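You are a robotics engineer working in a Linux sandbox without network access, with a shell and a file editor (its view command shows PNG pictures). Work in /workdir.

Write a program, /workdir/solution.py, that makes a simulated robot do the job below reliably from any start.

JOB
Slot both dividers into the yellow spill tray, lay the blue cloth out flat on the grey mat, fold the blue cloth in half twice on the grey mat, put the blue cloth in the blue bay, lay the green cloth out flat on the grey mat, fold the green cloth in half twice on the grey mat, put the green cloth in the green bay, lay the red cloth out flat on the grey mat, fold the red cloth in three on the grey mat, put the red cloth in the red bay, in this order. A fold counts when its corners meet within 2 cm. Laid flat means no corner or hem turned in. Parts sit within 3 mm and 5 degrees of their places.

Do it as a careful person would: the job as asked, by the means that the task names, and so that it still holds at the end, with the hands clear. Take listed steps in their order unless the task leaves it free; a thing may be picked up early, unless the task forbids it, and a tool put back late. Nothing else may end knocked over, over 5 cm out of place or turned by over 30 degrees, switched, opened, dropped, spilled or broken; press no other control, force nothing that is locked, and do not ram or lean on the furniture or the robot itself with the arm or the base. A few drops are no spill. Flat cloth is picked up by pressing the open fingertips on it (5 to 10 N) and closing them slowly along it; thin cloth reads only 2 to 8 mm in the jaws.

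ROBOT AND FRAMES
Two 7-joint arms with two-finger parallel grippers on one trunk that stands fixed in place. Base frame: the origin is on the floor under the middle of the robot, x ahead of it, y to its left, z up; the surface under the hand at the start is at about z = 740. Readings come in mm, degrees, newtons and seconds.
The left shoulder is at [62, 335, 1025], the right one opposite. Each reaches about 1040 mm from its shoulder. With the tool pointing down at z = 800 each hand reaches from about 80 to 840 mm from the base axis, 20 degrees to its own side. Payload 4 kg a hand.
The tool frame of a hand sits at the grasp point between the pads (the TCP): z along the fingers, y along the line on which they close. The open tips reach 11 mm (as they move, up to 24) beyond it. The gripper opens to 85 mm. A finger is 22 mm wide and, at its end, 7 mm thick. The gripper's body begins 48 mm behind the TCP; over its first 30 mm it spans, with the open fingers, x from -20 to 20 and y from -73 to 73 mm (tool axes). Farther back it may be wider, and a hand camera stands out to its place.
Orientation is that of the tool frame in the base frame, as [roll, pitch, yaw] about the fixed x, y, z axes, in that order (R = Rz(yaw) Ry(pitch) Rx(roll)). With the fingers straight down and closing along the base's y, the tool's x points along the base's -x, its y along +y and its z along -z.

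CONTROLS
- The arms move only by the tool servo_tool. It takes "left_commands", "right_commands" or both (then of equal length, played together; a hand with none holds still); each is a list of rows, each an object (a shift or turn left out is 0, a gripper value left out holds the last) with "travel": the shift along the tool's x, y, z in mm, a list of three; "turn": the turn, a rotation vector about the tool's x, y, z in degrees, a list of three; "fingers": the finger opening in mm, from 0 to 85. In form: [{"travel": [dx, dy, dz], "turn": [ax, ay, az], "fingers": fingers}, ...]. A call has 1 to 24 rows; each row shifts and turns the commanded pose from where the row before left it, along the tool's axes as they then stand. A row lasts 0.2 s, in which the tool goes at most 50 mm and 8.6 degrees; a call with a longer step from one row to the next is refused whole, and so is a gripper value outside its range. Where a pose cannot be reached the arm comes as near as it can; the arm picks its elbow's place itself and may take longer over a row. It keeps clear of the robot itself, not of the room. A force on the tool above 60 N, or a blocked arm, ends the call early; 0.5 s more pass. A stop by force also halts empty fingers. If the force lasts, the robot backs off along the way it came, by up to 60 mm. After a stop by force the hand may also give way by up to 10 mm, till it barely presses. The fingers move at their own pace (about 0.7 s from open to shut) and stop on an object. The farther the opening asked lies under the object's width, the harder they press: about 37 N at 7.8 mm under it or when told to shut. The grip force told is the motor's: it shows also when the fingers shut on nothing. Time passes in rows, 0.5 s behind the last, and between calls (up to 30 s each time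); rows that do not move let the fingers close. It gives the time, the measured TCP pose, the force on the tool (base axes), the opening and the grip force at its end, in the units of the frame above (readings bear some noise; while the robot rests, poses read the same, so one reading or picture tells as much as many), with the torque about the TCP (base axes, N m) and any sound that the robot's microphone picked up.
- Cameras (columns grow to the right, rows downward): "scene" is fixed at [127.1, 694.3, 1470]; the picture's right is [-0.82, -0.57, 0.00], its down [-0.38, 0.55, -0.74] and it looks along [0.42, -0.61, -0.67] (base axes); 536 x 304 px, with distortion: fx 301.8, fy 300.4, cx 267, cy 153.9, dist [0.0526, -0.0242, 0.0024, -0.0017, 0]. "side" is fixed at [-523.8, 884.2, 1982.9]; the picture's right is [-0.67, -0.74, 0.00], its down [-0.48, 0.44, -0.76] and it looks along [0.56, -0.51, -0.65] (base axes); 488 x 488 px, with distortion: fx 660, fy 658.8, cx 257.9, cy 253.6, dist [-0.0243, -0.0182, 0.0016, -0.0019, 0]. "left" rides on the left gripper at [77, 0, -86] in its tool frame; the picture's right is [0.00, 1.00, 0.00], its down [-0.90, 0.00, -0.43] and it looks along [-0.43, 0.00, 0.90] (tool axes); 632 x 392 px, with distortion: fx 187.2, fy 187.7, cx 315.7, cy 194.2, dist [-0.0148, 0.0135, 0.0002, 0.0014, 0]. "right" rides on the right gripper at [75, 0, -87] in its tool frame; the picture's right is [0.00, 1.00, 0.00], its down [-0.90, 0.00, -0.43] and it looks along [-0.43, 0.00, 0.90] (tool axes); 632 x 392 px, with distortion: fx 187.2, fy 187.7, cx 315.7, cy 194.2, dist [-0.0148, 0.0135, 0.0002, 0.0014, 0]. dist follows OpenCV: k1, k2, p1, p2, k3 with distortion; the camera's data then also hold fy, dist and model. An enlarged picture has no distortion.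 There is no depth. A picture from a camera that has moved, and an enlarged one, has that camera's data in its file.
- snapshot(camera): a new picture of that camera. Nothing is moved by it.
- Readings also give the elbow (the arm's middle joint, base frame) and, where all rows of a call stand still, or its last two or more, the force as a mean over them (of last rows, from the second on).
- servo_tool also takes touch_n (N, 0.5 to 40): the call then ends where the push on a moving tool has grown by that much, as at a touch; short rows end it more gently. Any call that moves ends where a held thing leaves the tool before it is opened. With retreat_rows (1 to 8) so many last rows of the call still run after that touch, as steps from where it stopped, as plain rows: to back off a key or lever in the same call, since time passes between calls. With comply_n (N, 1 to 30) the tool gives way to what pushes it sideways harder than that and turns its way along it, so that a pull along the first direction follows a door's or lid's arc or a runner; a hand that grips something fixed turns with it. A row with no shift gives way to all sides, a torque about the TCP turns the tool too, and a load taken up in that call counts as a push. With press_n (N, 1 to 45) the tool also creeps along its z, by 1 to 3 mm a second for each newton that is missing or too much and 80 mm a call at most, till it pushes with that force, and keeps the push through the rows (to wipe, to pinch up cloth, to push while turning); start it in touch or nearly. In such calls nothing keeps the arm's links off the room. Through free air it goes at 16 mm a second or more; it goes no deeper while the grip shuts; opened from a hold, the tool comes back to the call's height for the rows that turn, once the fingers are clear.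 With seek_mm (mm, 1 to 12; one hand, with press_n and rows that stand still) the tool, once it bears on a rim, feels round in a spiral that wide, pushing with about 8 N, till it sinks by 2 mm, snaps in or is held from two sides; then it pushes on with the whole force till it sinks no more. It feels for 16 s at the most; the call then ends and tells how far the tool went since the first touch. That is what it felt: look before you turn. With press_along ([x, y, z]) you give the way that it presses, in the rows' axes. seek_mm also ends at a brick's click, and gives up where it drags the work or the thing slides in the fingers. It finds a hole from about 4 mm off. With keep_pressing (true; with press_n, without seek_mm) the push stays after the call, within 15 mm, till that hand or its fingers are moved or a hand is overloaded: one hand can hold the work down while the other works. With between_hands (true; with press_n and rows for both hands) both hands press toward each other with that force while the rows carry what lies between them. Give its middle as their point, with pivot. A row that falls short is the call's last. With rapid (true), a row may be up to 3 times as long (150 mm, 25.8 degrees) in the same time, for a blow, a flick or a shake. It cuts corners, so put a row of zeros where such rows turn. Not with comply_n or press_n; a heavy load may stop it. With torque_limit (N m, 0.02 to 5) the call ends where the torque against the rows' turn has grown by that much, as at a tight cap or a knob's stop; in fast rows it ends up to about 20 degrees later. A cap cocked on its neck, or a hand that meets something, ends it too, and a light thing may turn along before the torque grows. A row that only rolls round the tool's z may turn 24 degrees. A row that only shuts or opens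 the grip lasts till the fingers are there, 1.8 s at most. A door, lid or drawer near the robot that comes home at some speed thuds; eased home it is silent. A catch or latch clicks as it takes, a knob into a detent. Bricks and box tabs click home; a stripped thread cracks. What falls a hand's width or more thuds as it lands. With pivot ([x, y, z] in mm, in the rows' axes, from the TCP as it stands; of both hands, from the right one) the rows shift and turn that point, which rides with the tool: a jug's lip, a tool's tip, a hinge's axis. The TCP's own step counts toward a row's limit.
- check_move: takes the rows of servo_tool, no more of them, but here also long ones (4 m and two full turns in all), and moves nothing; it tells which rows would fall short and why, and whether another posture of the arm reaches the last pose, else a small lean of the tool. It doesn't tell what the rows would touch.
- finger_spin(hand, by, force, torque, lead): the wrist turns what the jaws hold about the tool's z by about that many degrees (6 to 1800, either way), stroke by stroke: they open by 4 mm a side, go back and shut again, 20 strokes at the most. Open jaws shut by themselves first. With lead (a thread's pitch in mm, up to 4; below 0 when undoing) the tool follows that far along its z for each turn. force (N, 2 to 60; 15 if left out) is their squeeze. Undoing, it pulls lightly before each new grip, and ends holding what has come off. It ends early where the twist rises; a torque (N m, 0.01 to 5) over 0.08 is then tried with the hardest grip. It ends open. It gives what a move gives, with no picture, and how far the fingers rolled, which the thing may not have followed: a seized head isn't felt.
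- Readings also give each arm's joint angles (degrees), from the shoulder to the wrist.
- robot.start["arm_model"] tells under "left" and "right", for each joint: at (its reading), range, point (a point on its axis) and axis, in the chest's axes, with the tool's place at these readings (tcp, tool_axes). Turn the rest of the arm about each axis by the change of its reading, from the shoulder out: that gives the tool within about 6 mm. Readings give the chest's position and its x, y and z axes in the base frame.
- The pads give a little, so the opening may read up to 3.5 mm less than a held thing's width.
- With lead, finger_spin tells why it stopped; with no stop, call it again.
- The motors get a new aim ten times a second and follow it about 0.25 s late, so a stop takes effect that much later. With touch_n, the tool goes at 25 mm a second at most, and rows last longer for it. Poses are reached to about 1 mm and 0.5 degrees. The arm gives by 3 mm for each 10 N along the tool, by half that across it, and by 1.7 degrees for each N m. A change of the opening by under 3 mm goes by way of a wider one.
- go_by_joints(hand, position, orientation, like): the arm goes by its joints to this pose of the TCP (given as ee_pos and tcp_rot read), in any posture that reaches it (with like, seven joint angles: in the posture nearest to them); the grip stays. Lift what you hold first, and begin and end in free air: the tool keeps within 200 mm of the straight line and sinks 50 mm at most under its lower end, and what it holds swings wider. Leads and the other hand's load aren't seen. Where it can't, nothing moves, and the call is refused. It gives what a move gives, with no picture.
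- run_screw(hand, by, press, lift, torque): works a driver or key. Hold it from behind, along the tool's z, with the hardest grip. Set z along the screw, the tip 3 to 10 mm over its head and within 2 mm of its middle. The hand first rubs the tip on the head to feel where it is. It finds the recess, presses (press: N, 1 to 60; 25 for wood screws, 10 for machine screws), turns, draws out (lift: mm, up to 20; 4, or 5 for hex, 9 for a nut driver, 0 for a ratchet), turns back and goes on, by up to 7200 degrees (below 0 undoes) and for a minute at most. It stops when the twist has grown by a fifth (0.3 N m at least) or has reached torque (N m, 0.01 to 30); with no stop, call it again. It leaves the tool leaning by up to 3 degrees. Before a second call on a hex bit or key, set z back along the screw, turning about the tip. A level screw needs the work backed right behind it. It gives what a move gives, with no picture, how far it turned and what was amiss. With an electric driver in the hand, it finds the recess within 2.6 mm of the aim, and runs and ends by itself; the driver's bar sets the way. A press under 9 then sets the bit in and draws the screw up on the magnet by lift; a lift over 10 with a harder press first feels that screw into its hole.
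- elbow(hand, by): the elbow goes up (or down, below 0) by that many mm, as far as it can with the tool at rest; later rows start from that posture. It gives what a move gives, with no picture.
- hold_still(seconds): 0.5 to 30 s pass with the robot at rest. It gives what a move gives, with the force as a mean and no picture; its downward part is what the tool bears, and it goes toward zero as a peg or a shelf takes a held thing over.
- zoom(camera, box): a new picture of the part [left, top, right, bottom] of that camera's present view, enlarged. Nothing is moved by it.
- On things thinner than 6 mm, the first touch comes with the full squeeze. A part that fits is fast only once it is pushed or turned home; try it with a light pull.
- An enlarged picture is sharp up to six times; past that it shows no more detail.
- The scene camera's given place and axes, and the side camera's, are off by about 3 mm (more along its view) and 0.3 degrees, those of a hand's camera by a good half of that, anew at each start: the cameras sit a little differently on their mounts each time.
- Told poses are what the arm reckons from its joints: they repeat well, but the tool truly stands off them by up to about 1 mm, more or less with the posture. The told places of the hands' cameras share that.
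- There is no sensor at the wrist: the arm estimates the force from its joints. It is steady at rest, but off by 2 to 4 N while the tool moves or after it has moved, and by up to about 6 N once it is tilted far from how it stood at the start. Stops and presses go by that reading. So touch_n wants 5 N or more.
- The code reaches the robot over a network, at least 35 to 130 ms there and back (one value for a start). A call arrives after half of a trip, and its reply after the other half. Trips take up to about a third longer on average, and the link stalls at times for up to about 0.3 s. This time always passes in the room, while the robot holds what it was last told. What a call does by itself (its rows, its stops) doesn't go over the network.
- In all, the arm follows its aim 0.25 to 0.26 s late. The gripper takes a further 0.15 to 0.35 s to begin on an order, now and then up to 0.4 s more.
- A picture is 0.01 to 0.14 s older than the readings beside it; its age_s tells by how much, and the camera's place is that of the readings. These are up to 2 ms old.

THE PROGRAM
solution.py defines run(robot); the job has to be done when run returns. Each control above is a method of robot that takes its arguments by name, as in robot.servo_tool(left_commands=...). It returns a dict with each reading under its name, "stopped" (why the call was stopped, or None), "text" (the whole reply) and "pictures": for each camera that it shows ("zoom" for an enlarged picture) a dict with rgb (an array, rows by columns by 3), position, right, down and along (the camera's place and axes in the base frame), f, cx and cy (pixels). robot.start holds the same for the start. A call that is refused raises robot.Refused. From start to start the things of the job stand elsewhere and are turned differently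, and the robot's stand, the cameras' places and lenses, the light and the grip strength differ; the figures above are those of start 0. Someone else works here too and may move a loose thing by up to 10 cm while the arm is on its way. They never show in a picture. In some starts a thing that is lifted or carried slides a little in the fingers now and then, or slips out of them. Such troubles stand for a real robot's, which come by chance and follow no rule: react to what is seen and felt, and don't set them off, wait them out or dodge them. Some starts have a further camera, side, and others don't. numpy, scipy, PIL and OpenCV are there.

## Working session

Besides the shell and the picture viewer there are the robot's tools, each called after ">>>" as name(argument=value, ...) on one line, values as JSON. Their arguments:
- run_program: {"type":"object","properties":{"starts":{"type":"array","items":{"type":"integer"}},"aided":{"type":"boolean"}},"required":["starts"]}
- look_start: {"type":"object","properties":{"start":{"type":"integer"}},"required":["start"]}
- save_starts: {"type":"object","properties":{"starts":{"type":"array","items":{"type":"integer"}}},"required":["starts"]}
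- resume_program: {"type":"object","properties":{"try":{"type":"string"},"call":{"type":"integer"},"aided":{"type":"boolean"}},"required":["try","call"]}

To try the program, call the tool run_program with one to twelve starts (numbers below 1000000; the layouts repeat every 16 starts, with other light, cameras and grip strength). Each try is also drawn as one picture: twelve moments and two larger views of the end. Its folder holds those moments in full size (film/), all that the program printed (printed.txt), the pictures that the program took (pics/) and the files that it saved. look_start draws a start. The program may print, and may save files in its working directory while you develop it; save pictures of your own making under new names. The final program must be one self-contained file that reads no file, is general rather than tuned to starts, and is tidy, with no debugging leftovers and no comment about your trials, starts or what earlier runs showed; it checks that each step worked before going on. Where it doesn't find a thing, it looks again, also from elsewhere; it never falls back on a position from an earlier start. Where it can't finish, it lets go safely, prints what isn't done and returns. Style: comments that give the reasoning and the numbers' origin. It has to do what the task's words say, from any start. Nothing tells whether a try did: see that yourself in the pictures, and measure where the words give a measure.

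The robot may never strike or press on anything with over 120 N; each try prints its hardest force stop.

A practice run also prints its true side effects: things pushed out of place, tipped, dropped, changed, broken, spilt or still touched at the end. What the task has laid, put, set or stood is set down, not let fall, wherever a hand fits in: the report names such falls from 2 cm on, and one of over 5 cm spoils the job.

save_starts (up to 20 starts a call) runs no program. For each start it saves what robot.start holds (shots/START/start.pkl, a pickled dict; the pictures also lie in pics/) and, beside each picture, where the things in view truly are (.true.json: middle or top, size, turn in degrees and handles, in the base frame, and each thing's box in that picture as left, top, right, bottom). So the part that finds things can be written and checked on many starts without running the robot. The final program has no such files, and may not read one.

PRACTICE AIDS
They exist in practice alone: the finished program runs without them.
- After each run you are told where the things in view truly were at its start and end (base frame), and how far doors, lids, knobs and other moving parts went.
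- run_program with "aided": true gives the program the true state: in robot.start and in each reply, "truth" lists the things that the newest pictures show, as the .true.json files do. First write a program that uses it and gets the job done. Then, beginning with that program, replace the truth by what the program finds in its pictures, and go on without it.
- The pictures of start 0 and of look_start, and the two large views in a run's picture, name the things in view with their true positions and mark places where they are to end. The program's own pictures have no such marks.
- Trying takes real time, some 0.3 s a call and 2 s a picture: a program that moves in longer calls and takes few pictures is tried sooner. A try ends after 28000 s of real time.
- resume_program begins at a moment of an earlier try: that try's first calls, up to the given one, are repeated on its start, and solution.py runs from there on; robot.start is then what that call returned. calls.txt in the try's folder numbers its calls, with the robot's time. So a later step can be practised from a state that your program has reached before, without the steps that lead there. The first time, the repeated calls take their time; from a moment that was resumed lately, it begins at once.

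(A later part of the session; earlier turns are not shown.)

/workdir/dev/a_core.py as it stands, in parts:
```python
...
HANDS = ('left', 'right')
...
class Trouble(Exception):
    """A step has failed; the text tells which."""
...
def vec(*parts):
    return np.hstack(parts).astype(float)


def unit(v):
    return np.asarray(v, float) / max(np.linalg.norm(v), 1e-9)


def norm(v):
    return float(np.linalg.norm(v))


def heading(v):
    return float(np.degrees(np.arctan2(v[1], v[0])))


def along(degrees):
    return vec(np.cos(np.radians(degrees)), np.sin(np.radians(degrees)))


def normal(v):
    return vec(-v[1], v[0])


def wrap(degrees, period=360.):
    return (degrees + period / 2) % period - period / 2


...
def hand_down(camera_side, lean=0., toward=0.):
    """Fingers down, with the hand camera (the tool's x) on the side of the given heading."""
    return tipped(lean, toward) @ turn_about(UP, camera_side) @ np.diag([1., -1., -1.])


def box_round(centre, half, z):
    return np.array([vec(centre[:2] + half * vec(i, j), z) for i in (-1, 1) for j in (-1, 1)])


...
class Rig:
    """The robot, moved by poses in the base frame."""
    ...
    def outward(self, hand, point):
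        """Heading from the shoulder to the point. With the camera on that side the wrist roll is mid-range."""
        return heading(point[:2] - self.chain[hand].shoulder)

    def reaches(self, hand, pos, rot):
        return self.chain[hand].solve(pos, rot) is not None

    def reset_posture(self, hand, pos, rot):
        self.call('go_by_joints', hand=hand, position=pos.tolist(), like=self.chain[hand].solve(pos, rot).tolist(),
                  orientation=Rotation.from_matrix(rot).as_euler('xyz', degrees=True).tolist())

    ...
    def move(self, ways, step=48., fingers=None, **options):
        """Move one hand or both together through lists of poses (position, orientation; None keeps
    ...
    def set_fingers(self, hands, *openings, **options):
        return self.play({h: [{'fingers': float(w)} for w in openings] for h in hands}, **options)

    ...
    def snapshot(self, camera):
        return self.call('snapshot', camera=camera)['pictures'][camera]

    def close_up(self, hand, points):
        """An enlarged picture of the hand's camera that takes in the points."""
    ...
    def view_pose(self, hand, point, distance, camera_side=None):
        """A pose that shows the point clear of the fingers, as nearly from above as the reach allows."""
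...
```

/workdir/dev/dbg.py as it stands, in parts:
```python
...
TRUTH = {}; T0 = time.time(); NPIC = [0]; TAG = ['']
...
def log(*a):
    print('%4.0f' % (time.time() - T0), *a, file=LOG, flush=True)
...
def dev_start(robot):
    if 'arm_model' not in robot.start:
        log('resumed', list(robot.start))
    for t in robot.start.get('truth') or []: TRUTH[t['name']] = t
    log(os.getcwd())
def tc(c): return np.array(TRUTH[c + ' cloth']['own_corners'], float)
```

View /tmp/m.png

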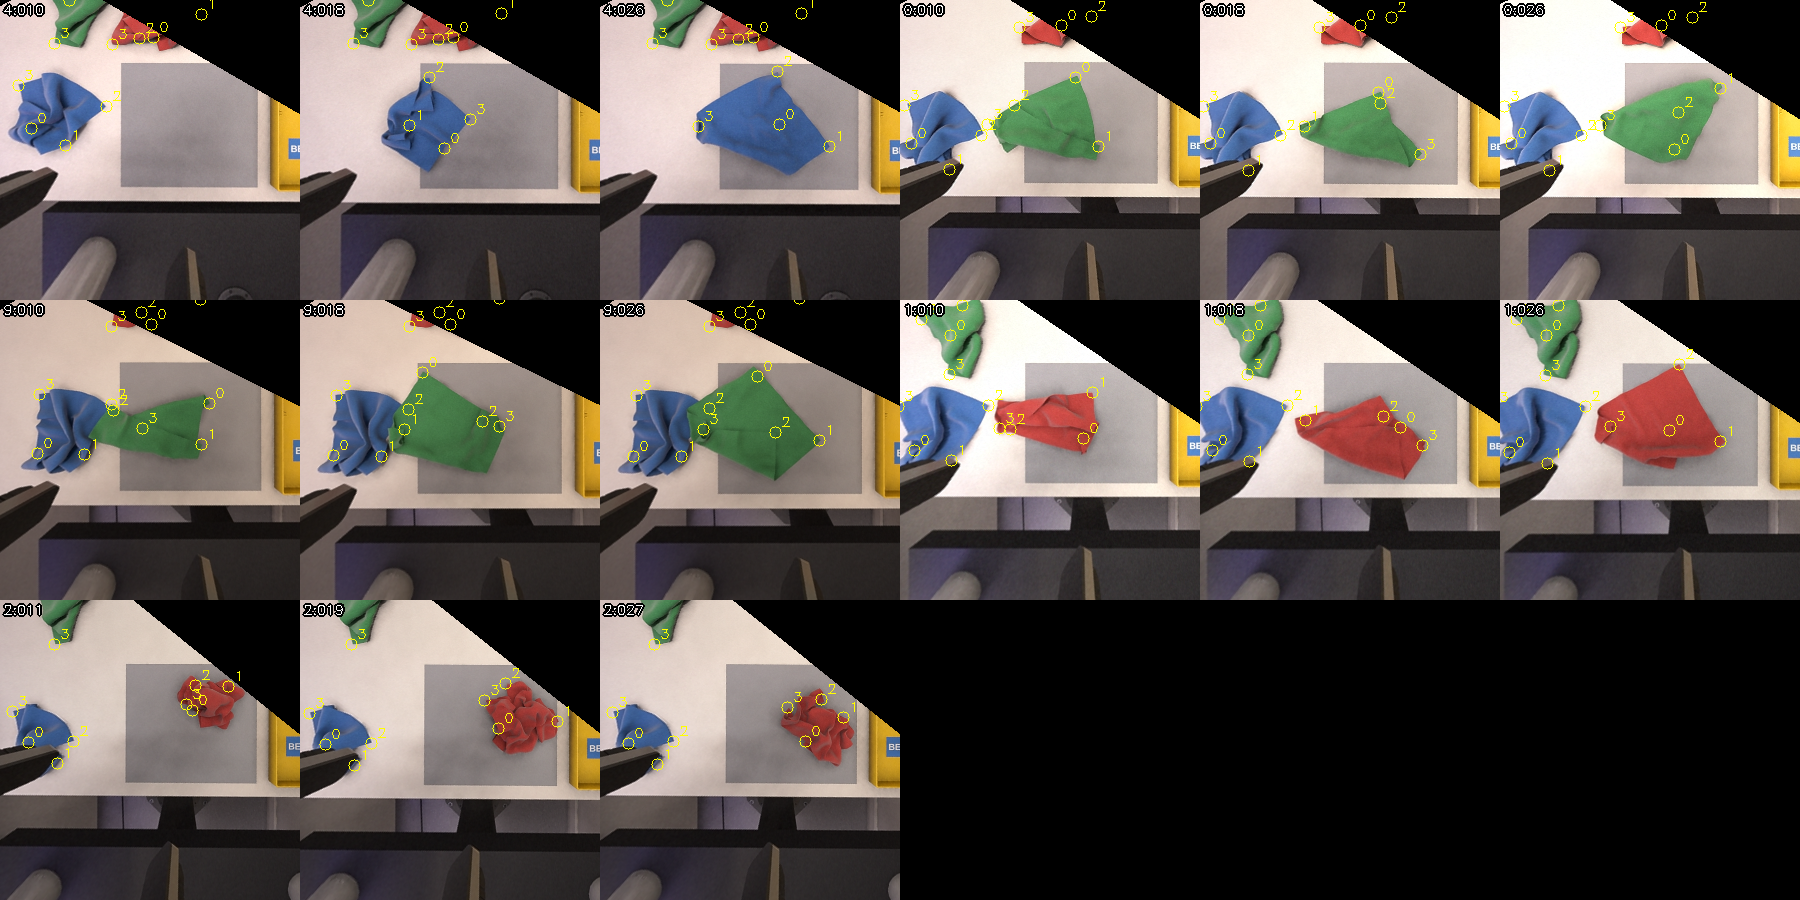

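```bash
cd /workdir; python3 - <<'E'
s=open('dev/a_core.py').read()
s=s.replace('''def box_round(centre, half, z):
    return np.array([vec(centre[:2] + half * vec(i, j), z) for i in (-1, 1) for j in (-1, 1)])
''','''def ring(centre, radius, z):
    return np.array([vec(centre[:2] + radius * along(a), z) for a in range(0, 360, 15)])
''')
open('dev/a_core.py','w').write(s)
E
cat > dev/xlib.py <<'E'
def grasp_pose(rig, h, xy, closing, z, prefer=None):
    out = rig.outward(h, xy)
    prefer = out if prefer is None else prefer
    side = prefer + wrap(closing + 90 - prefer, 180)
    for lean in (0, 6, 12, 18, 24, 30):
        rot = hand_down(side, lean, out)
        pos = vec(xy, z) - 24 * rot[:, 2]
        if rig.reaches(h, pos, rot): return pos, rot
    raise Trouble('reach')
def pinch(rig, spec, width=40, steps=3, force=7, prefer={}):
    G = {h: grasp_pose(rig, h, xy, c, 741, prefer.get(h)) for h, (xy, c) in spec.items()}
    rig.move({h: [(vec(p[:2], max(830, min(rig.pos(h)[2], 880))), r), (p - 4 * r[:, 2], r)] for h, (p, r) in G.items()}, fingers=width)
    rig.set_fingers(spec, width, press_n=force)
    rig.set_fingers(spec, *np.linspace(width, 0, steps + 1)[1:], press_n=force)
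def look(rig, c, X, half=190, h='left'):
    o = 'right' if h == 'left' else 'left'
    rig.move({h: rig.view_pose(h, X, 400, 0), o: (vec(X[0], X[1] - 280 * (1 if o == 'right' else -1), 930), hand_down(0))}, fingers=85)
    p = rig.close_up(h, ring(X, half, 741)); K = tc(c); log(c, K.tolist(), TRUTH[c + ' cloth']['lies_open'], TRUTH[c + ' cloth']['top_z'], 'edges', np.linalg.norm(K - np.roll(K, 1, 0), axis=1))
    return p
def intool(rig, c, hs):
    K = tc(c)
    log('   corner in tool', *['%s %s' % (h, rig.rot(h).T @ (K[np.argmin(np.linalg.norm(K - rig.pos(h), axis=1))] - rig.pos(h))) for h in hs])
def startno(): return int(re.findall(r'\d+', os.getcwd())[-1])
E
cat > dev/x2.py <<'E'
def lay2(rig, c, mat, iL, iR, L, inset, width, steps, mode):
    K = tc(c)[:, :2]; ctr = vec(TRUTH[c + ' cloth']['centre'])[:2]
    spec = {}; e = unit(K[iL] - K[iR]); n = normal(e) * np.sign(normal(e) @ (ctr - K[iL]))
    for h, i, s in (('left', iL, -1), ('right', iR, 1)):
        if mode == 'diag':
            d = unit(ctr - K[i]); spec[h] = (K[i] + inset * d, heading(d)); side = inset * .71
        elif mode == 'perp':
            spec[h] = (K[i] + inset * n + 14 * s * e, heading(n)); side = 14
        elif mode == 'edge':
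            spec[h] = (K[i] + 12 * n + inset * s * e, heading(e)); side = max(inset, 10)
    pinch(rig, spec, width, steps, prefer={'left': 45, 'right': -45})
    half = L / 2 - side - 3
    R = {'diag': {'left': hand_down(90+45), 'right': hand_down(-90-45)}, 'perp': {'left': hand_down(90), 'right': hand_down(-90)}, 'edge': {'left': hand_down(0), 'right': hand_down(0)}}[mode]
    if mode == 'diag': R = {'left': hand_down(90), 'right': hand_down(-90)}
    def at(x, z): return {h: (vec(x, mat[1] + s * half, z), R[h]) for h, s in (('left', 1), ('right', -1))}
    def way(*ps): return {h: [p[h] for p in ps] for h in HANDS}
    rig.move(way({h: (vec(rig.pos(h)[:2], 900), None) for h in HANDS}, at(mat[0] - 180, 765 + L + 15)), step=45)
    rig.snapshot('scene'); intool(rig, c, HANDS)
    xe = mat[0] + L / 2 - 15
    rig.move(way(at(mat[0] - 160, 765 + L - 20), at(xe - 40, 810), at(xe, 785), at(xe, 769)), step=35)
    rig.set_fingers(HANDS, width)
    rig.move({h: (rig.pos(h) + [0, 0, 70], None) for h in HANDS})
def run(robot):
    dev_start(robot); rig = Rig(robot)
    n = startno() // 16
    mat = vec(TRUTH['grey mat']['top']); c = 'blue'
    rig.reset_posture('left', vec(mat[0], 300, 1000), hand_down(0))
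    rig.reset_posture('right', vec(mat[0], -200, 1000), hand_down(0))
    lay2(rig, c, mat, 3, 2, 240, 28, 40, 3, 'diag')
    look(rig, c, mat)
    V = [[(28, 40, 1, 'diag'), (12, 40, 3, 'diag'), (20, 28, 2, 'diag'), (5, 40, 3, 'diag')],
         [(24, 40, 3, 'perp'), (10, 40, 3, 'perp'), (17, 26, 2, 'perp'), (2, 40, 3, 'perp')],
         [(24, 40, 3, 'edge'), (10, 40, 3, 'edge'), (17, 26, 2, 'edge'), (2, 40, 3, 'edge')]][n % 3]
    for v in V:
        TAG[0] = str(v); log('VARIANT', v)
        K = tc(c); far = np.argsort(-K[:, 0])[:2]; far = far[np.argsort(-K[far, 1])]
        lay2(rig, c, mat, far[0], far[1], 240, *v)
        look(rig, c, mat)
E
cat dev/a_core.py dev/dbg.py dev/xlib.py dev/x2.py > solution.py
```

```text
(no output)
```

>>> run_program(starts=[9,25,41], aided=true)

```text
start 9: the program ran to its end; ended at 136 s after 52 calls; force stops 0; side effects: none; picture: runs/006_start9/film.png
truly, at the start (base frame, mm): long divider middle [811.0, -153.0, 760.0], turned -128.0 degrees; short divider middle [691.0, -164.0, 765.0], turned -94.0 degrees; blue cloth middle [404.0, 391.0, 756.0], its own corners [[366.0, 468.0, 741.0], [356.0, 356.0, 741.0], [481.0, 275.0, 745.0], [495.0, 463.0, 741.0]], 41% lying open; grey mat top [425.0, 110.0, 741.0], turned -90.0 degrees; blue bay top [369.0, -172.0, 744.0], turned -90.0 degrees; green cloth middle [737.0, 438.0, 753.0], its own corners [[755.0, 484.0, 741.0], [806.0, 422.0, 742.0], [733.0, 502.0, 758.0], [650.0, 500.0, 741.0]], 25% lying open; green bay top [540.0, -172.0, 744.0], turned -90.0 degrees; red cloth middle [704.0, 178.0, 758.0], its own corners [[666.0, 199.0, 741.0], [727.0, 85.0, 742.0], [679.0, 218.0, 764.0], [662.0, 293.0, 741.0]], 24% lying open; red bay top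 [455.0, -324.0, 744.0], turned -90.0 degrees; spill tray middle [455.0, -240.0, 757.0], turned -90.0 degrees; divider stand middle [713.0, -166.0, 748.0], turned -94.0 degrees
truly, at the end (base frame, mm): long divider middle [811.0, -153.0, 760.0], turned -128.0 degrees; short divider middle [691.0, -164.0, 765.0], turned -94.0 degrees; blue cloth middle [421.0, 9.0, 755.0], its own corners [[353.0, -46.0, 780.0], [353.0, 48.0, 742.0], [357.0, 74.0, 775.0], [523.0, -20.0, 747.0]], 39% lying open; grey mat top [425.0, 110.0, 741.0], turned -90.0 degrees; blue bay top [369.0, -161.0, 744.0], turned -90.0 degrees; green cloth middle [737.0, 438.0, 753.0], its own corners [[755.0, 484.0, 741.0], [806.0, 422.0, 742.0], [733.0, 502.0, 758.0], [650.0, 500.0, 741.0]], 25% lying open; green bay top [540.0, -162.0, 744.0], turned -90.0 degrees; red cloth middle [704.0, 178.0, 758.0], its own corners [[666.0, 199.0, 741.0], [727.0, 85.0, 742.0], [679.0, 218.0, 764.0], [662.0, 293.0, 741.0]], 24% lying open; red bay top [454.0, -314.0, 744.0], turned -90.0 degrees; spill tray middle [454.0, -230.0, 757.0], turned -90.0 degrees; divider stand middle [713.0, -166.0, 748.0], turned -94.0 degrees

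start 25: the program ran to its end; ended at 123 s after 53 calls; force stops 0; side effects: none; picture: runs/006_start25/film.png
truly, at the start (base frame, mm): long divider middle [811.0, -153.0, 760.0], turned -128.0 degrees; short divider middle [691.0, -164.0, 765.0], turned -94.0 degrees; blue cloth middle [404.0, 391.0, 756.0], its own corners [[366.0, 468.0, 741.0], [356.0, 356.0, 741.0], [481.0, 275.0, 745.0], [495.0, 463.0, 741.0]], 41% lying open; grey mat top [425.0, 110.0, 741.0], turned -90.0 degrees; blue bay top [369.0, -172.0, 744.0], turned -90.0 degrees; green cloth middle [737.0, 438.0, 753.0], its own corners [[755.0, 484.0, 741.0], [806.0, 422.0, 742.0], [733.0, 502.0, 758.0], [650.0, 500.0, 741.0]], 25% lying open; green bay top [540.0, -172.0, 744.0], turned -90.0 degrees; red cloth middle [704.0, 178.0, 758.0], its own corners [[666.0, 199.0, 741.0], [727.0, 85.0, 742.0], [679.0, 218.0, 764.0], [662.0, 293.0, 741.0]], 24% lying open; red bay top [455.0, -324.0, 744.0], turned -90.0 degrees; spill tray middle [455.0, -240.0, 757.0], turned -90.0 degrees; divider stand middle [713.0, -166.0, 748.0], turned -94.0 degrees
truly, at the end (base frame, mm): long divider middle [811.0, -153.0, 760.0], turned -128.0 degrees; short divider middle [691.0, -164.0, 765.0], turned -94.0 degrees; blue cloth middle [419.0, 236.0, 754.0], its own corners [[485.0, 154.0, 751.0], [407.0, 209.0, 743.0], [353.0, 245.0, 747.0], [352.0, 172.0, 742.0]], 33% lying open; grey mat top [425.0, 110.0, 741.0], turned -90.0 degrees; blue bay top [369.0, -172.0, 744.0], turned -90.0 degrees; green cloth middle [737.0, 438.0, 753.0], its own corners [[755.0, 484.0, 741.0], [806.0, 422.0, 742.0], [733.0, 502.0, 758.0], [650.0, 500.0, 741.0]], 25% lying open; green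 bay top [540.0, -172.0, 744.0], turned -90.0 degrees; red cloth middle [704.0, 178.0, 758.0], its own corners [[666.0, 199.0, 741.0], [727.0, 85.0, 742.0], [679.0, 218.0, 764.0], [662.0, 293.0, 741.0]], 24% lying open; red bay top [455.0, -324.0, 744.0], turned -90.0 degrees; spill tray middle [455.0, -240.0, 757.0], turned -90.0 degrees; divider stand middle [713.0, -166.0, 748.0], turned -94.0 degrees

start 41: the program ran to its end; ended at 142 s after 54 calls; force stops 0; side effects: none; picture: runs/006_start41/film.png
truly, at the start (base frame, mm): long divider middle [811.0, -153.0, 760.0], turned -128.0 degrees; short divider middle [691.0, -164.0, 765.0], turned -94.0 degrees; blue cloth middle [404.0, 391.0, 756.0], its own corners [[366.0, 468.0, 741.0], [356.0, 356.0, 741.0], [481.0, 275.0, 745.0], [495.0, 463.0, 741.0]], 41% lying open; grey mat top [425.0, 110.0, 741.0], turned -90.0 degrees; blue bay top [369.0, -172.0, 744.0], turned -90.0 degrees; green cloth middle [737.0, 438.0, 753.0], its own corners [[755.0, 484.0, 741.0], [806.0, 422.0, 742.0], [733.0, 502.0, 758.0], [650.0, 500.0, 741.0]], 25% lying open; green bay top [540.0, -172.0, 744.0], turned -90.0 degrees; red cloth middle [704.0, 178.0, 758.0], its own corners [[666.0, 199.0, 741.0], [727.0, 85.0, 742.0], [679.0, 218.0, 764.0], [662.0, 293.0, 741.0]], 24% lying open; red bay top [455.0, -324.0, 744.0], turned -90.0 degrees; spill tray middle [455.0, -240.0, 757.0], turned -90.0 degrees; divider stand middle [713.0, -166.0, 748.0], turned -94.0 degrees
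truly, at the end (base frame, mm): long divider middle [811.0, -153.0, 760.0], turned -128.0 degrees; short divider middle [691.0, -164.0, 765.0], turned -94.0 degrees; blue cloth middle [454.0, 21.0, 758.0], its own corners [[496.0, 28.0, 742.0], [321.0, 22.0, 742.0], [553.0, 29.0, 759.0], [433.0, 45.0, 742.0]], 31% lying open; grey mat top [425.0, 110.0, 741.0], turned -90.0 degrees; blue bay top [369.0, -172.0, 744.0], turned -90.0 degrees; green cloth middle [737.0, 438.0, 753.0], its own corners [[755.0, 484.0, 741.0], [806.0, 422.0, 742.0], [733.0, 502.0, 758.0], [650.0, 500.0, 741.0]], 25% lying open; green bay top [540.0, -172.0, 744.0], turned -90.0 degrees; red cloth middle [704.0, 178.0, 758.0], its own corners [[666.0, 199.0, 741.0], [727.0, 85.0, 742.0], [679.0, 218.0, 764.0], [662.0, 293.0, 741.0]], 24% lying open; red bay top [455.0, -324.0, 744.0], turned -90.0 degrees; spill tray middle [455.0, -240.0, 757.0], turned -90.0 degrees; divider stand middle [713.0, -166.0, 748.0], turned -94.0 degrees
```

```bash
cd /workdir; cut -c1-250 runs/006_start9/log.txt | head -28; grep -h -e VARIANT -e blue -e 'in tool' -e '!!' runs/006_*/log.txt | cut -c1-230; python3 dev/show.py 5 340 $(for s in 9 25 41; do grep zoom runs/006_start$s/log.txt | sed -E "s/.*#([0-9]+) .*/\1/" | xargs printf "runs/006_start$s/p%03d.pkl\n"; done)
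```

```text
   0 /workdir/runs/006_start9
   7 #1 t=8.4 {'hand': 'left'} L p=[425.  299.6 999.9] F=[ 0.2  0.  -0.7] gap=85.0 q=[  4  11   0 103   0  66  -5] 
  16 #2 t=17.2 {'hand': 'right'} R p=[ 424.9 -200.  1000.2] F=[ 0.3 -1.6  1.2] gap=85.0 q=[ 18  14  -2 100   1  67 -20] 
  21 #3 t=22.0  L p=[473.7 445.4 769.2] F=[ 1.6 -0.6 -0.2] gap=39.5 q=[ -1  41  22 110 -26  34 -89] R p=[466.  297.8 772.9] F=[ 1.2 -2.3  2.5] gap=40.2 q=[ 55  74  -8  27   8  72 -26] 
  24 #4 t=22.7 {'press_n': 7} L p=[473.5 445.4 765.7] F=[1.  0.2 0.8] gap=39.5 q=[ -1  41  21 110 -26  33 -89] R p=[465.1 296.4 767.9] F=[ 2.  -0.8  1.7] gap=40.2 q=[ 55  74  -8  28   8  72 -26] 
  47 #5 t=30.5 {'press_n': 7} L p=[474.5 445.9 765.5] F=[ 0.3 -0.3  6.5] gap=2.4 q=[ -1  41  21 110 -26  33 -88] R p=[465.9 297.7 765.9] F=[ 1.3 -0.9  7. ] gap=0.0 q=[ 55  75  -8  27   8  72 -26] 
  64 #6 t=35.3  L p=[ 244.9  206.2 1016.3] F=[ 0.4 -1.2 -1.5] gap=2.4 q=[  39  -10    5  121    1   69 -125] R p=[ 245.    12.8 1017.5] F=[0.6 1.2 0.7] gap=0.0 q=[  73   13   14   97   -3   70 -148] 
  65 #7 snapshot scene 
  65    corner in tool left [-5.2 10.2 40.3] right [-188.3   -9.3   41.2]
  80 #8 t=38.8  L p=[531.1 207.3 770. ] F=[ 1.8 -0.4  0.4] gap=2.4 q=[ 20  44   9  98 -11  38 -95] R p=[529.7  14.  768.1] F=[ 2.2 -1.2  0.4] gap=0.0 q=[  43   54   13   76  -14   52 -116] 
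  85 #9 t=40.1  L p=[530.9 207.1 769.9] F=[ 1.5 -0.2  0.7] gap=40.2 q=[ 20  44   9  98 -11  38 -95] R p=[529.3  14.  768. ] F=[ 1.8 -1.4  0.9] gap=39.9 q=[  43   54   13   76  -14   52 -116] 
  88 #10 t=41.3  L p=[530.2 207.6 840.5] F=[ 2.8 -0.3 -0.8] gap=40.2 q=[ 22  37  11  96  -9  48 -96] R p=[529.7  14.2 838.3] F=[ 1.7 -0.4  1.7] gap=39.9 q=[  44   48   15   73  -12   61 -117] 
  93 #11 t=44.4  L p=[ 378.7  108.6 1050.7] F=[ 1.5 -0.8 -1.6] gap=85.0 q=[ 26  12 -11  92   2  76 -37] R p=[ 424.3 -170.2  930. ] F=[ 1.  -0.3 -0.7] gap=84.7 q=[ 18  20  -7 106   3  55 -27] 
  94 #12 zoom left 
  94 blue [[344.0, 234.0, 742.0], [290.0, 272.0, 742.0], [335.0, 206.0, 748.0], [544.0, 208.0, 742.0]] 0.5 772.0 edges [201.7  66.   80.1 209.1]
  94 VARIANT (28, 40, 1, 'diag')
 100 #13 t=48.4  L p=[368.8 221.8 768.9] F=[ 1.5 -1.8  1.3] gap=40.2 q=[ 21  33   2 129  -4  18 -79] R p=[515.4 209.3 769.2] F=[ 1.  -3.5  0.3] gap=39.9 q=[  52   72   12   32  -12   77 -137] 
 104 #14 t=49.1 {'press_n': 7} L p=[369.3 221.7 767.8] F=[ 1.2 -1.5  1.4] gap=40.2 q=[ 21  33   2 129  -4  18 -79] R p=[515.6 209.4 766.4] F=[ 1.  -1.6  0. ] gap=39.9 q=[  52   72   12   32  -12   76 -137] 
 113 #15 t=50.5 {'press_n': 7} L p=[372.9 220.6 768.2] F=[ 4.7 -2.1  6.8] gap=2.8 q=[ 21  33   2 129  -4  17 -79] R p=[515.3 211.1 766.5] F=[-1.5 -1.6  8.9] gap=3.1 q=[  52   72   12   32  -12   76 -137] 
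 137 #16 t=54.1  L p=[ 242.7  188.3 1022.1] F=[  0.7 -11.3   0.3] gap=2.8 q=[  33  -10   -1  120   -3   68 -122] R p=[ 261.7   63.9 1025.1] F=[ 1.8 12.8  0.8] gap=3.1 q=[  71   12   12   97   -4   60 -148] !! stopped in row 11 (right hand): the arm w
 139 #17 snapshot scene (28, 40, 1, 'diag')
 139    corner in tool left [-2.  -9.1 49.2] right [-0.7 -9.  33.4]
 148 #18 t=55.7  L p=[294.2 184.  966.4] F=[  1.5 -11.3   0.9] gap=2.8 q=[  29    0    1  122   -4   56 -114] R p=[313.7  60.7 971.3] F=[ 0.3 10.2  0.3] gap=3.1 q=[  65   18   12  100   -7   52 -140] !! stopped in row 5 (right hand): the arm was bloc
 163 #19 t=58.4  L p=[292.1 180.7 967.7] F=[ 0.7 -0.3  0.2] gap=39.5 q=[  29    0    1  123   -5   56 -114] R p=[310.4  63.4 972.4] F=[0.8 0.3 2. ] gap=39.9 q=[  65   18   12  100   -7   51 -140] 
 164 #20 t=59.4  L p=[ 294.2  187.2 1035.1] F=[ 1.3 -0.8 -1.3] gap=39.5 q=[  29   -4    1  113   -3   70 -116] R p=[ 314.8   57.9 1039.4] F=[ 2.3 -1.1  2.5] gap=39.9 q=[  66   15   13   91   -5   65 -142] 
 169 #21 t=62.4  L p=[ 379.9  109.5 1050.4] F=[-0.1 -0.4 -1. ] gap=85.0 q=[ 29  12  -6  92   1  76 -36] R p=[ 424.7 -169.7  930.4] F=[ 1.6 -1.2  2.6] gap=85.0 q=[ 26  20   4 105  -2  55 -22] 
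 170 #22 zoom left (28, 40, 1, 'diag')
 170 blue [[284.0, 175.0, 753.0], [274.0, 163.0, 741.0], [282.0, 137.0, 745.0], [360.0, 51.0, 743.0]] 0.3 805.0 edges [145.8  19.7  27.5 116.1]
  61    corner in tool left [-6.3  6.7 42.7] right [-188.5   -8.    40.6]
  87 blue [[364.0, 293.0, 743.0], [293.0, 271.0, 743.0], [333.0, 192.0, 747.0], [534.0, 204.0, 742.0]] 0.5 790.0 edges [191.9  74.3  88.6 201.4]
  87 VARIANT (24, 40, 3, 'perp')
 154 #16 t=55.5  L p=[365.7 265.4 893.9] F=[ 1.3  2.1 -1.7] gap=1.3 q=[  5  14  -9 124   3  42  11] R p=[509.1 189.1 897.6] F=[ 0.2 -1.1  0.2] gap=0.0 q=[ 50  61   2  33  -2  85 -76] !! stopped in row 5 (right hand): the held thin
 155    corner in tool left [-23.8 -18.9 104.8] right [-47.7 -38.  148.1]
 209 blue [[471.0, 153.0, 752.0], [407.0, 209.0, 744.0], [354.0, 244.0, 744.0], [352.0, 172.0, 742.0]] 0.32 774.0 edges [120.9  85.4  63.5  72.1]
 209 VARIANT (10, 40, 3, 'perp')
 212 #24 t=71.5  L p=[413.4 182.9 922.1] F=[-0.6  0.6  0. ] gap=40.3 q=[ -2  22 -33 108  15  54  -7] R p=[456.2  67.5 894.2] F=[ 0.  -0.6 -1.1] gap=40.0 q=[ 45  41   0  74   0  64 -74] !! right hand out of reach, approached as far
 225    corner in tool left [ 30.6 108.6 276.2] right [-164.6 -106.6  277. ]
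 244 blue [[482.0, 154.0, 748.0], [407.0, 209.0, 743.0], [353.0, 245.0, 747.0], [352.0, 172.0, 742.0]] 0.33 779.0 edges [131.4  93.1  65.   73.2]
 244 VARIANT (17, 26, 2, 'perp')
 247 #34 t=89.9  L p=[415.9 187.6 922. ] F=[-0.2  0.7  0.7] gap=26.5 q=[-15  28 -51 108  26  57 -20] R p=[464.9  76.5 893.4] F=[-1.1 -0.7 -0.4] gap=25.5 q=[ 43  43  -3  71   3  66 -72] !! right hand out of reach, approached as far
 257    corner in tool left [ 33.2 107.7 273. ] right [-164.4 -106.   279.5]
 276 blue [[478.0, 153.0, 753.0], [407.0, 209.0, 743.0], [353.0, 245.0, 747.0], [352.0, 172.0, 742.0]] 0.33 777.0 edges [127.9  91.   65.   73.2]
 276 VARIANT (2, 40, 3, 'perp')
 278 #44 t=106.7  L p=[407.6 179.6 922.3] F=[-0.1  0.8  0.2] gap=40.3 q=[-24  38 -73 108  40  66 -36] R p=[457.5  73.9 893.6] F=[ 0.2 -1.7  0.1] gap=40.0 q=[ 42  42  -6  73   4  65 -76] !! right hand out of reach, approached as fa
 290    corner in tool left [ 33.2 108.9 273.2] right [-165.7 -106.8  277.6]
 310 blue [[485.0, 154.0, 751.0], [407.0, 209.0, 743.0], [353.0, 245.0, 747.0], [352.0, 172.0, 742.0]] 0.33 779.0 edges [134.5  95.8  65.   73.2]
  54    corner in tool left [148.2 115.1 275.4] right [-267.2 -234.2  270.2]
  65 blue [[362.0, 470.0, 741.0], [359.0, 356.0, 741.0], [479.0, 279.0, 745.0], [508.0, 463.0, 741.0]] 0.44 794.0 edges [146.2 114.  142.6 186.3]
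  65 VARIANT (24, 40, 3, 'edge')
  92 #16 t=57.7  L p=[490.2 441.  896.6] F=[-0.2  1.  -0.8] gap=0.0 q=[-15  28   0 100   0  53  23] R p=[470.1 302.7 870. ] F=[ 1.3  0.6 -0.6] gap=0.0 q=[ 58  77  33   2 -32  95 -66] !! right hand out of reach, approached as far a
  94    corner in tool left [ 12.2 -45.2 155.5] right [ 19.4  24.8 125.1]
 110 blue [[353.0, 475.0, 741.0], [364.0, 357.0, 741.0], [493.0, 287.0, 744.0], [508.0, 484.0, 741.0]] 0.47 798.0 edges [155.3 118.5 146.8 197.6]
 110 VARIANT (10, 40, 3, 'edge')
 147 #26 t=80.2  L p=[498.4 474.3 809.2] F=[ 0.9  0.6 -1.5] gap=1.9 q=[-20  37  -3 103   2  39  21] R p=[478.8 294.8 791.8] F=[ 0.5  1.1 -4.4] gap=0.0 q=[ 63  78  53  19 -52  85 -52] !! stopped in row 2 (right hand): the held thin
 149    corner in tool left [ 9.  -1.3 30.4] right [ 7.6 22.6 41.5]
 193 blue [[340.0, 147.0, 742.0], [358.0, 363.0, 741.0], [419.0, 160.0, 754.0], [536.0, 233.0, 743.0]] 0.43 775.0 edges [214.  216.8 212.4 138.3]
 193 VARIANT (17, 26, 2, 'edge')
 219 #36 t=100.9  L p=[512.1 241.  812.2] F=[1.2 4.8 5.6] gap=0.0 q=[  17   37    9  104  -10   39 -122] R p=[437.9 172.1 806.1] F=[-0.2 -3.7 -0.4] gap=0.0 q=[ 77  67  64  64 -59  79 -83] !! stopped in row 3 (right hand): the held
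 220    corner in tool left [-15.5  15.2  70.9] right [ 2.1 18.2 62.1]
 250 blue [[346.0, 147.0, 742.0], [358.0, 363.0, 741.0], [426.0, 166.0, 744.0], [540.0, 246.0, 754.0]] 0.44 775.0 edges [218.1 216.3 208.4 139.6]
 250 VARIANT (2, 40, 3, 'edge')
 303 #47 t=128.9  L p=[535.1 254.3 801.8] F=[ 2.9 -1.3  7.5] gap=0.0 q=[  17   40   12  100  -12   41 -124] R p=[417.8 168.9 775. ] F=[ 0.4 -3.  -9.4] gap=3.6 q=[ 79  69  61  65 -57  76 -79] !! stopped in row 3 (left hand): the he
 305    corner in tool left [-14.  -13.4  39.8] right [ 10.4 -14.8  -6.2]
 347 blue [[496.0, 28.0, 742.0], [321.0, 22.0, 742.0], [553.0, 29.0, 759.0], [433.0, 45.0, 742.0]] 0.31 797.0 edges [ 65.3 175.1 232.7 122.2]
  65    corner in tool left [-5.2 10.2 40.3] right [-188.3   -9.3   41.2]
  94 blue [[344.0, 234.0, 742.0], [290.0, 272.0, 742.0], [335.0, 206.0, 748.0], [544.0, 208.0, 742.0]] 0.5 772.0 edges [201.7  66.   80.1 209.1]
  94 VARIANT (28, 40, 1, 'diag')
 137 #16 t=54.1  L p=[ 242.7  188.3 1022.1] F=[  0.7 -11.3   0.3] gap=2.8 q=[  33  -10   -1  120   -3   68 -122] R p=[ 261.7   63.9 1025.1] F=[ 1.8 12.8  0.8] gap=3.1 q=[  71   12   12   97   -4   60 -148] !! stopped in row 11 (ri
 139    corner in tool left [-2.  -9.1 49.2] right [-0.7 -9.  33.4]
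 148 #18 t=55.7  L p=[294.2 184.  966.4] F=[  1.5 -11.3   0.9] gap=2.8 q=[  29    0    1  122   -4   56 -114] R p=[313.7  60.7 971.3] F=[ 0.3 10.2  0.3] gap=3.1 q=[  65   18   12  100   -7   52 -140] !! stopped in row 5 (right han
 170 blue [[284.0, 175.0, 753.0], [274.0, 163.0, 741.0], [282.0, 137.0, 745.0], [360.0, 51.0, 743.0]] 0.3 805.0 edges [145.8  19.7  27.5 116.1]
 170 VARIANT (12, 40, 3, 'diag')
 251 #26 t=77.3  L p=[ 250.2  194.3 1022.3] F=[  1.3 -11.    0.6] gap=4.5 q=[  31  -10   -1  120   -2   68 -119] R p=[ 264.9   59.6 1025.4] F=[-0.8 10.3  0.4] gap=2.1 q=[  74   12   16   98   -5   60 -144] !! stopped in row 19 (ri
 253    corner in tool left [ 3.  -0.8 27.2] right [-5.4  0.4 24.7]
 265 #28 t=79.1  L p=[286.9 166.3 967.2] F=[  2.2 -12.   -0.1] gap=4.5 q=[  27    0    1  124  -10   54 -114] R p=[302.8  31.4 965.4] F=[ 1.1  8.5 -0.5] gap=2.1 q=[  68   18   17  102   -8   56 -137] !! stopped in row 6 (left hand
 290 blue [[400.0, 9.0, 746.0], [371.0, 124.0, 744.0], [321.0, 108.0, 742.0], [397.0, -95.0, 770.0]] 0.38 787.0 edges [106.8 118.6  52.5 218.6]
 290 VARIANT (20, 28, 2, 'diag')
 361 #36 t=101.8  L p=[308.  122.2 962.4] F=[ 1.  -0.3 -0.2] gap=0.0 q=[   1   12  -44  114    9   58 -129] R p=[314.1 -31.5 964.5] F=[ 3.6 -1.   0.1] gap=2.4 q=[ 61  16  15 104  -5  60 -92] !! stopped in row 11 (left hand): the h
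 362    corner in tool left [-142.5   26.6   24. ] right [-10.9  -0.4  24.6]
 393 blue [[405.0, -52.0, 743.0], [322.0, 21.0, 742.0], [411.0, 119.0, 756.0], [525.0, 20.0, 743.0]] 0.44 777.0 edges [139.9 110.5 133.1 151.5]
 393 VARIANT (5, 40, 3, 'diag')
 439 #46 t=125.1  L p=[350.  152.6 942.6] F=[ 1.2 -1.6  0.1] gap=0.0 q=[ -7  18 -48 113  16  56 -98] R p=[416.2  12.  942.5] F=[0.7 1.8 2.4] gap=2.4 q=[  56   30   19   86  -11   65 -123] !! stopped in row 8 (left hand): the held 
 441    corner in tool left [-70.4 148.2  32.2] right [10.1  1.6 32.4]
 471 blue [[353.0, -46.0, 780.0], [353.0, 48.0, 742.0], [357.0, 74.0, 775.0], [523.0, -20.0, 747.0]] 0.39 782.0 edges [175.1 101.4  42.2 192.8]
```

View /tmp/m.png

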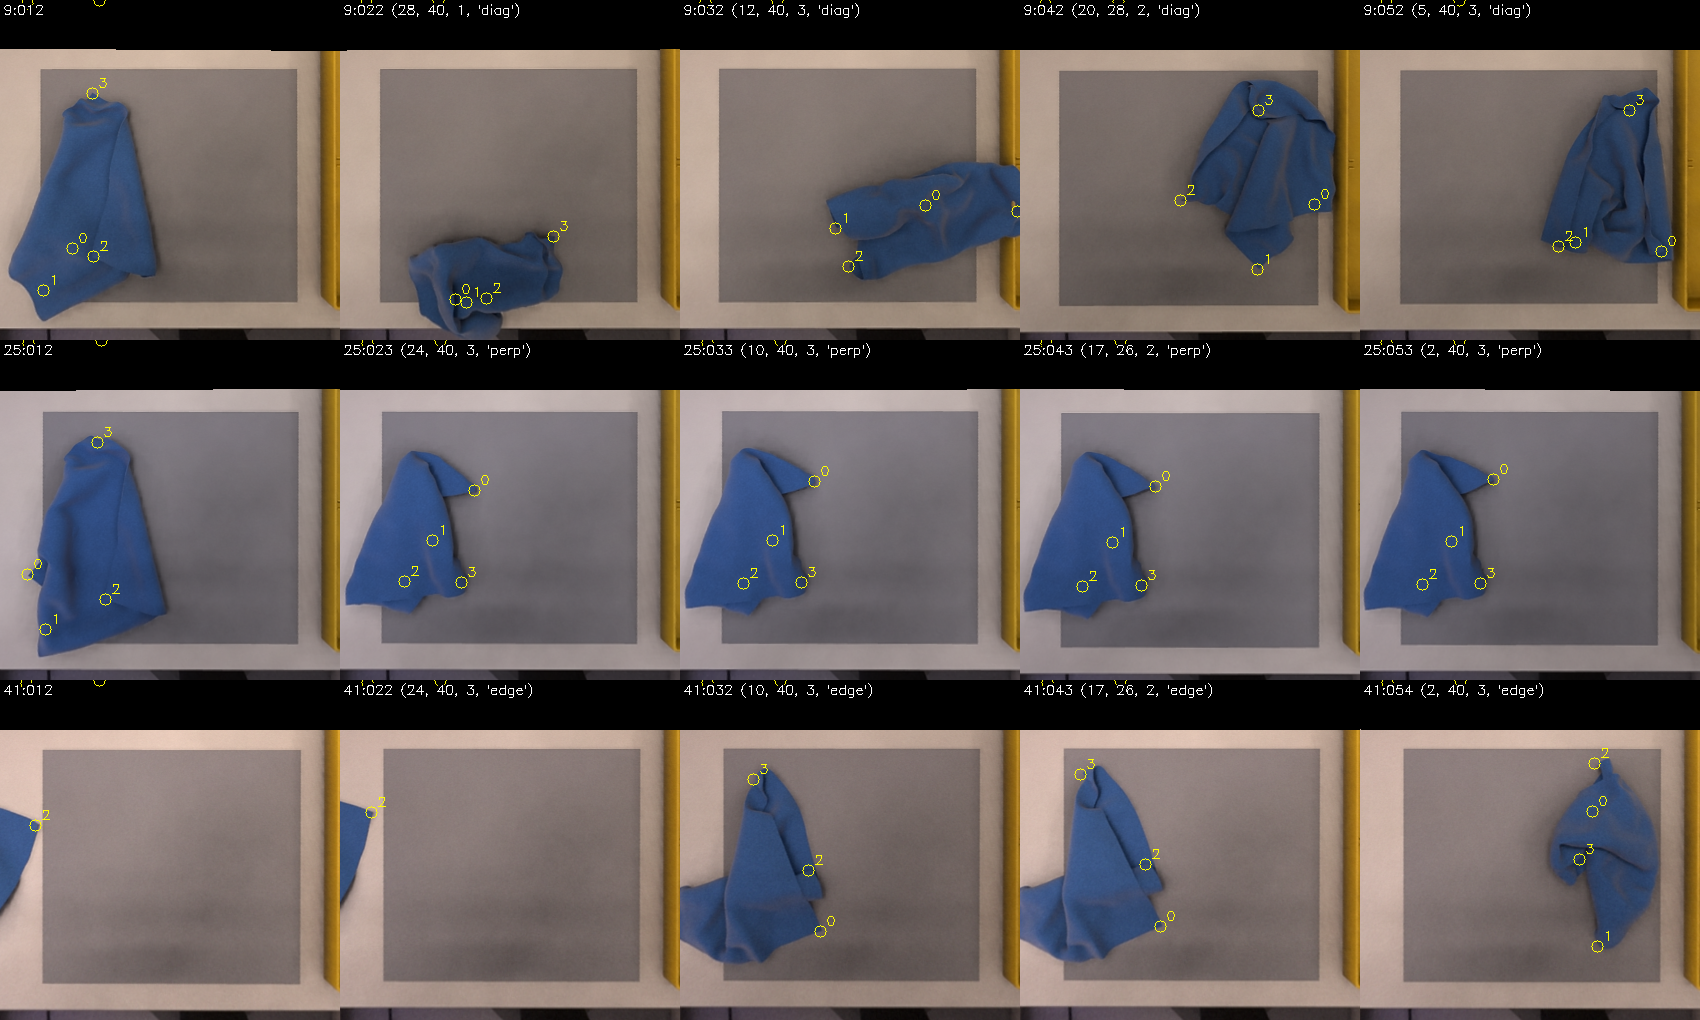

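```bash
cd /workdir; for s in 25 41; do sed -n 4,8p runs/006_start$s/log.txt | cut -c1-420; done; grep -h '!!' runs/006_*/log.txt | sed 's/.*!!//' | sed -E 's/[0-9.]+/N/g' | sort | uniq -c | cut -c1-330
```

```text
  22 #3 t=21.6  L p=[473.7 445.8 769.7] F=[ 0.2  0.4 -0.5] gap=40.3 q=[ -1  41  21 110 -26  33 -89] R p=[464.8 295.8 770.8] F=[ 0.  -1.3  0.1] gap=40.0 q=[ 56  74  -6  27   6  73 -25] 
  24 #4 t=22.4 {'press_n': 7} L p=[473.8 445.9 766.5] F=[1.  0.1 0.4] gap=40.3 q=[ -1  41  21 110 -26  33 -89] R p=[465.  296.3 767.5] F=[ 0.5 -0.7 -0.3] gap=40.0 q=[ 56  75  -6  27   6  73 -25] 
  44 #5 t=29.5 {'press_n': 7} L p=[475.1 446.4 765.5] F=[0.5 0.5 6.8] gap=2.9 q=[ -2  41  21 110 -26  33 -88] R p=[466.  298.1 765.6] F=[-1.2 -2.7  7.2] gap=0.0 q=[ 56  75  -6  26   6  73 -25] 
  60 #6 t=34.3  L p=[ 245.5  206.4 1016.7] F=[ 1.5  0.5 -1. ] gap=2.9 q=[  39  -10    5  121    1   69 -124] R p=[ 243.9   11.4 1014.2] F=[-0.4  0.5 -0.2] gap=0.0 q=[  75   13   17   98   -4   69 -148] 
  61 #7 snapshot scene 
  21 #3 t=22.3  L p=[473.4 445.5 770. ] F=[1.4 1.2 0.2] gap=40.1 q=[ -1  41  22 110 -26  33 -89] R p=[463.7 296.6 769.8] F=[0.2 0.1 0.1] gap=39.6 q=[ 56  74  -7  28   7  72 -25] 
  24 #4 t=23.1 {'press_n': 7} L p=[473.6 445.3 766.6] F=[ 1.   0.2 -1.1] gap=40.1 q=[ -1  41  21 110 -26  33 -89] R p=[463.8 296.5 766.3] F=[ 0.3 -0.4  0.5] gap=39.6 q=[ 56  74  -7  28   7  72 -25] 
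  44 #5 t=30.3 {'press_n': 7} L p=[474.6 445.6 765.3] F=[2.4 0.4 6.7] gap=0.0 q=[ -1  41  21 110 -26  33 -89] R p=[464.9 298.4 765.8] F=[ 1.3 -0.2  7.1] gap=0.0 q=[ 56  75  -7  26   7  73 -25] 
  53 #6 t=35.4  L p=[ 243.2  207.5 1015.9] F=[ 0.6 -0.4 -1. ] gap=0.0 q=[  39  -10    4  121    1   69 -125] R p=[ 245.3   11.7 1015.5] F=[-0.7  1.4 -0.9] gap=0.0 q=[  74   13   16   98   -4   70 -147] 
  54 #7 snapshot scene 
      1  right hand out of reach, approached as far as the arm can: row N (row N: joint N at its end (N is at the shoulder); short by N mm and N degrees)
      3  right hand out of reach, approached as far as the arm can: row N (row N: the arm would meet the other arm; short by N mm and N degrees)
      1  stopped in row N (left hand): the arm was blocked; the commanded pose is now the measured one
      3  stopped in row N (left hand): the held thing left the tool; the commanded pose is now the measured one
      3  stopped in row N (right hand): the arm was blocked; the commanded pose is now the measured one
      3  stopped in row N (right hand): the held thing left the tool; the commanded pose is now the measured one
```

```bash
cd /workdir; cat > dev/x3.py <<'E'
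def run(robot):
    dev_start(robot); rig = Rig(robot)
    c = 'blue'; h = 'left'
    rig.reset_posture('left', vec(450, 350, 950), hand_down(0))
    rig.snapshot('left')
    n = startno() // 16
    V = [[('A', 28, 40), ('B', 28, 40), ('C', 28, 40), ('D', 28, 40), ('E', 28, 40), ('F', 28, 40), ('G', 28, 40), ('B', 38, 60)],
         [('B', 12, 40), ('C', 12, 40), ('B', 20, 30), ('C', 20, 30), ('B', 4, 40), ('C', 4, 40), ('B', 20, 60), ('C', 20, 60)]][n % 2]
    for i, (m, inset, w) in enumerate(V):
        TAG[0] = '%s %d %d' % (m, inset, w); log('VARIANT', TAG[0])
        K = tc(c)[:, :2]; k = 3 - i % 2; ctr = vec(TRUTH[c + ' cloth']['centre'])[:2]
        d = unit(ctr - K[k]); p, r = grasp_pose(rig, h, K[k] + inset * d, heading(d), 741)
        log('corner', tc(c)[k])
        rig.move({h: [(vec(rig.pos(h)[:2], 830), None), (vec(p[:2], 830), r), (p + [0, 0, 3], r)]}, fingers=w)
        if m == 'A':
            rig.move({h: (p - [0, 0, 15], r)}, step=5, touch_n=5)
            rig.set_fingers([h], w, w, *np.arange(w - 4, -1, -4), 0, 0, press_n=7)
        if m == 'B':
            rig.set_fingers([h], *[w] * 8, press_n=7); rig.set_fingers([h], 0, press_n=7)
        if m == 'C':
            rig.set_fingers([h], *[w] * 8, press_n=7); rig.set_fingers([h], *np.linspace(w, 0, 5)[1:], press_n=7)
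        if m == 'D':
            rig.move({h: (vec(p[:2], 762), r)}, step=5); rig.set_fingers([h], 0)
        if m == 'E':
            rig.move({h: (vec(p[:2], 762), r)}, step=5); rig.set_fingers([h], *np.linspace(w, 0, 9)[1:])
        if m == 'F':
            rig.set_fingers([h], *[w] * 8, press_n=12); rig.set_fingers([h], 0, press_n=12)
        if m == 'G':
            rig.set_fingers([h], *[w] * 8, press_n=4); rig.set_fingers([h], 0, press_n=4)
        z = rig.pos(h)
        rig.move({h: (z + [0, 0, 35], None)}, step=20); intool(rig, c, [h])
        rig.close_up(h, rig.pos(h) + np.array([[0, 0, -30]]) + ring(vec(0, 0), 35, 0))
        rig.move({h: (z + [0, 0, 3], None)}, step=20)
        rig.set_fingers([h], w + 5)
E
cat dev/a_core.py dev/dbg.py dev/xlib.py dev/x3.py > solution.py; cat > dev/zs.sh <<'E'
# list zoom pickles of the runs given
for d in "$@"; do grep ' zoom ' $d/log.txt | sed -E "s/.*#([0-9]+) .*/\1/" | xargs -r printf "$d/p%03d.pkl\n"; done
E
```

```text
(no output)
```

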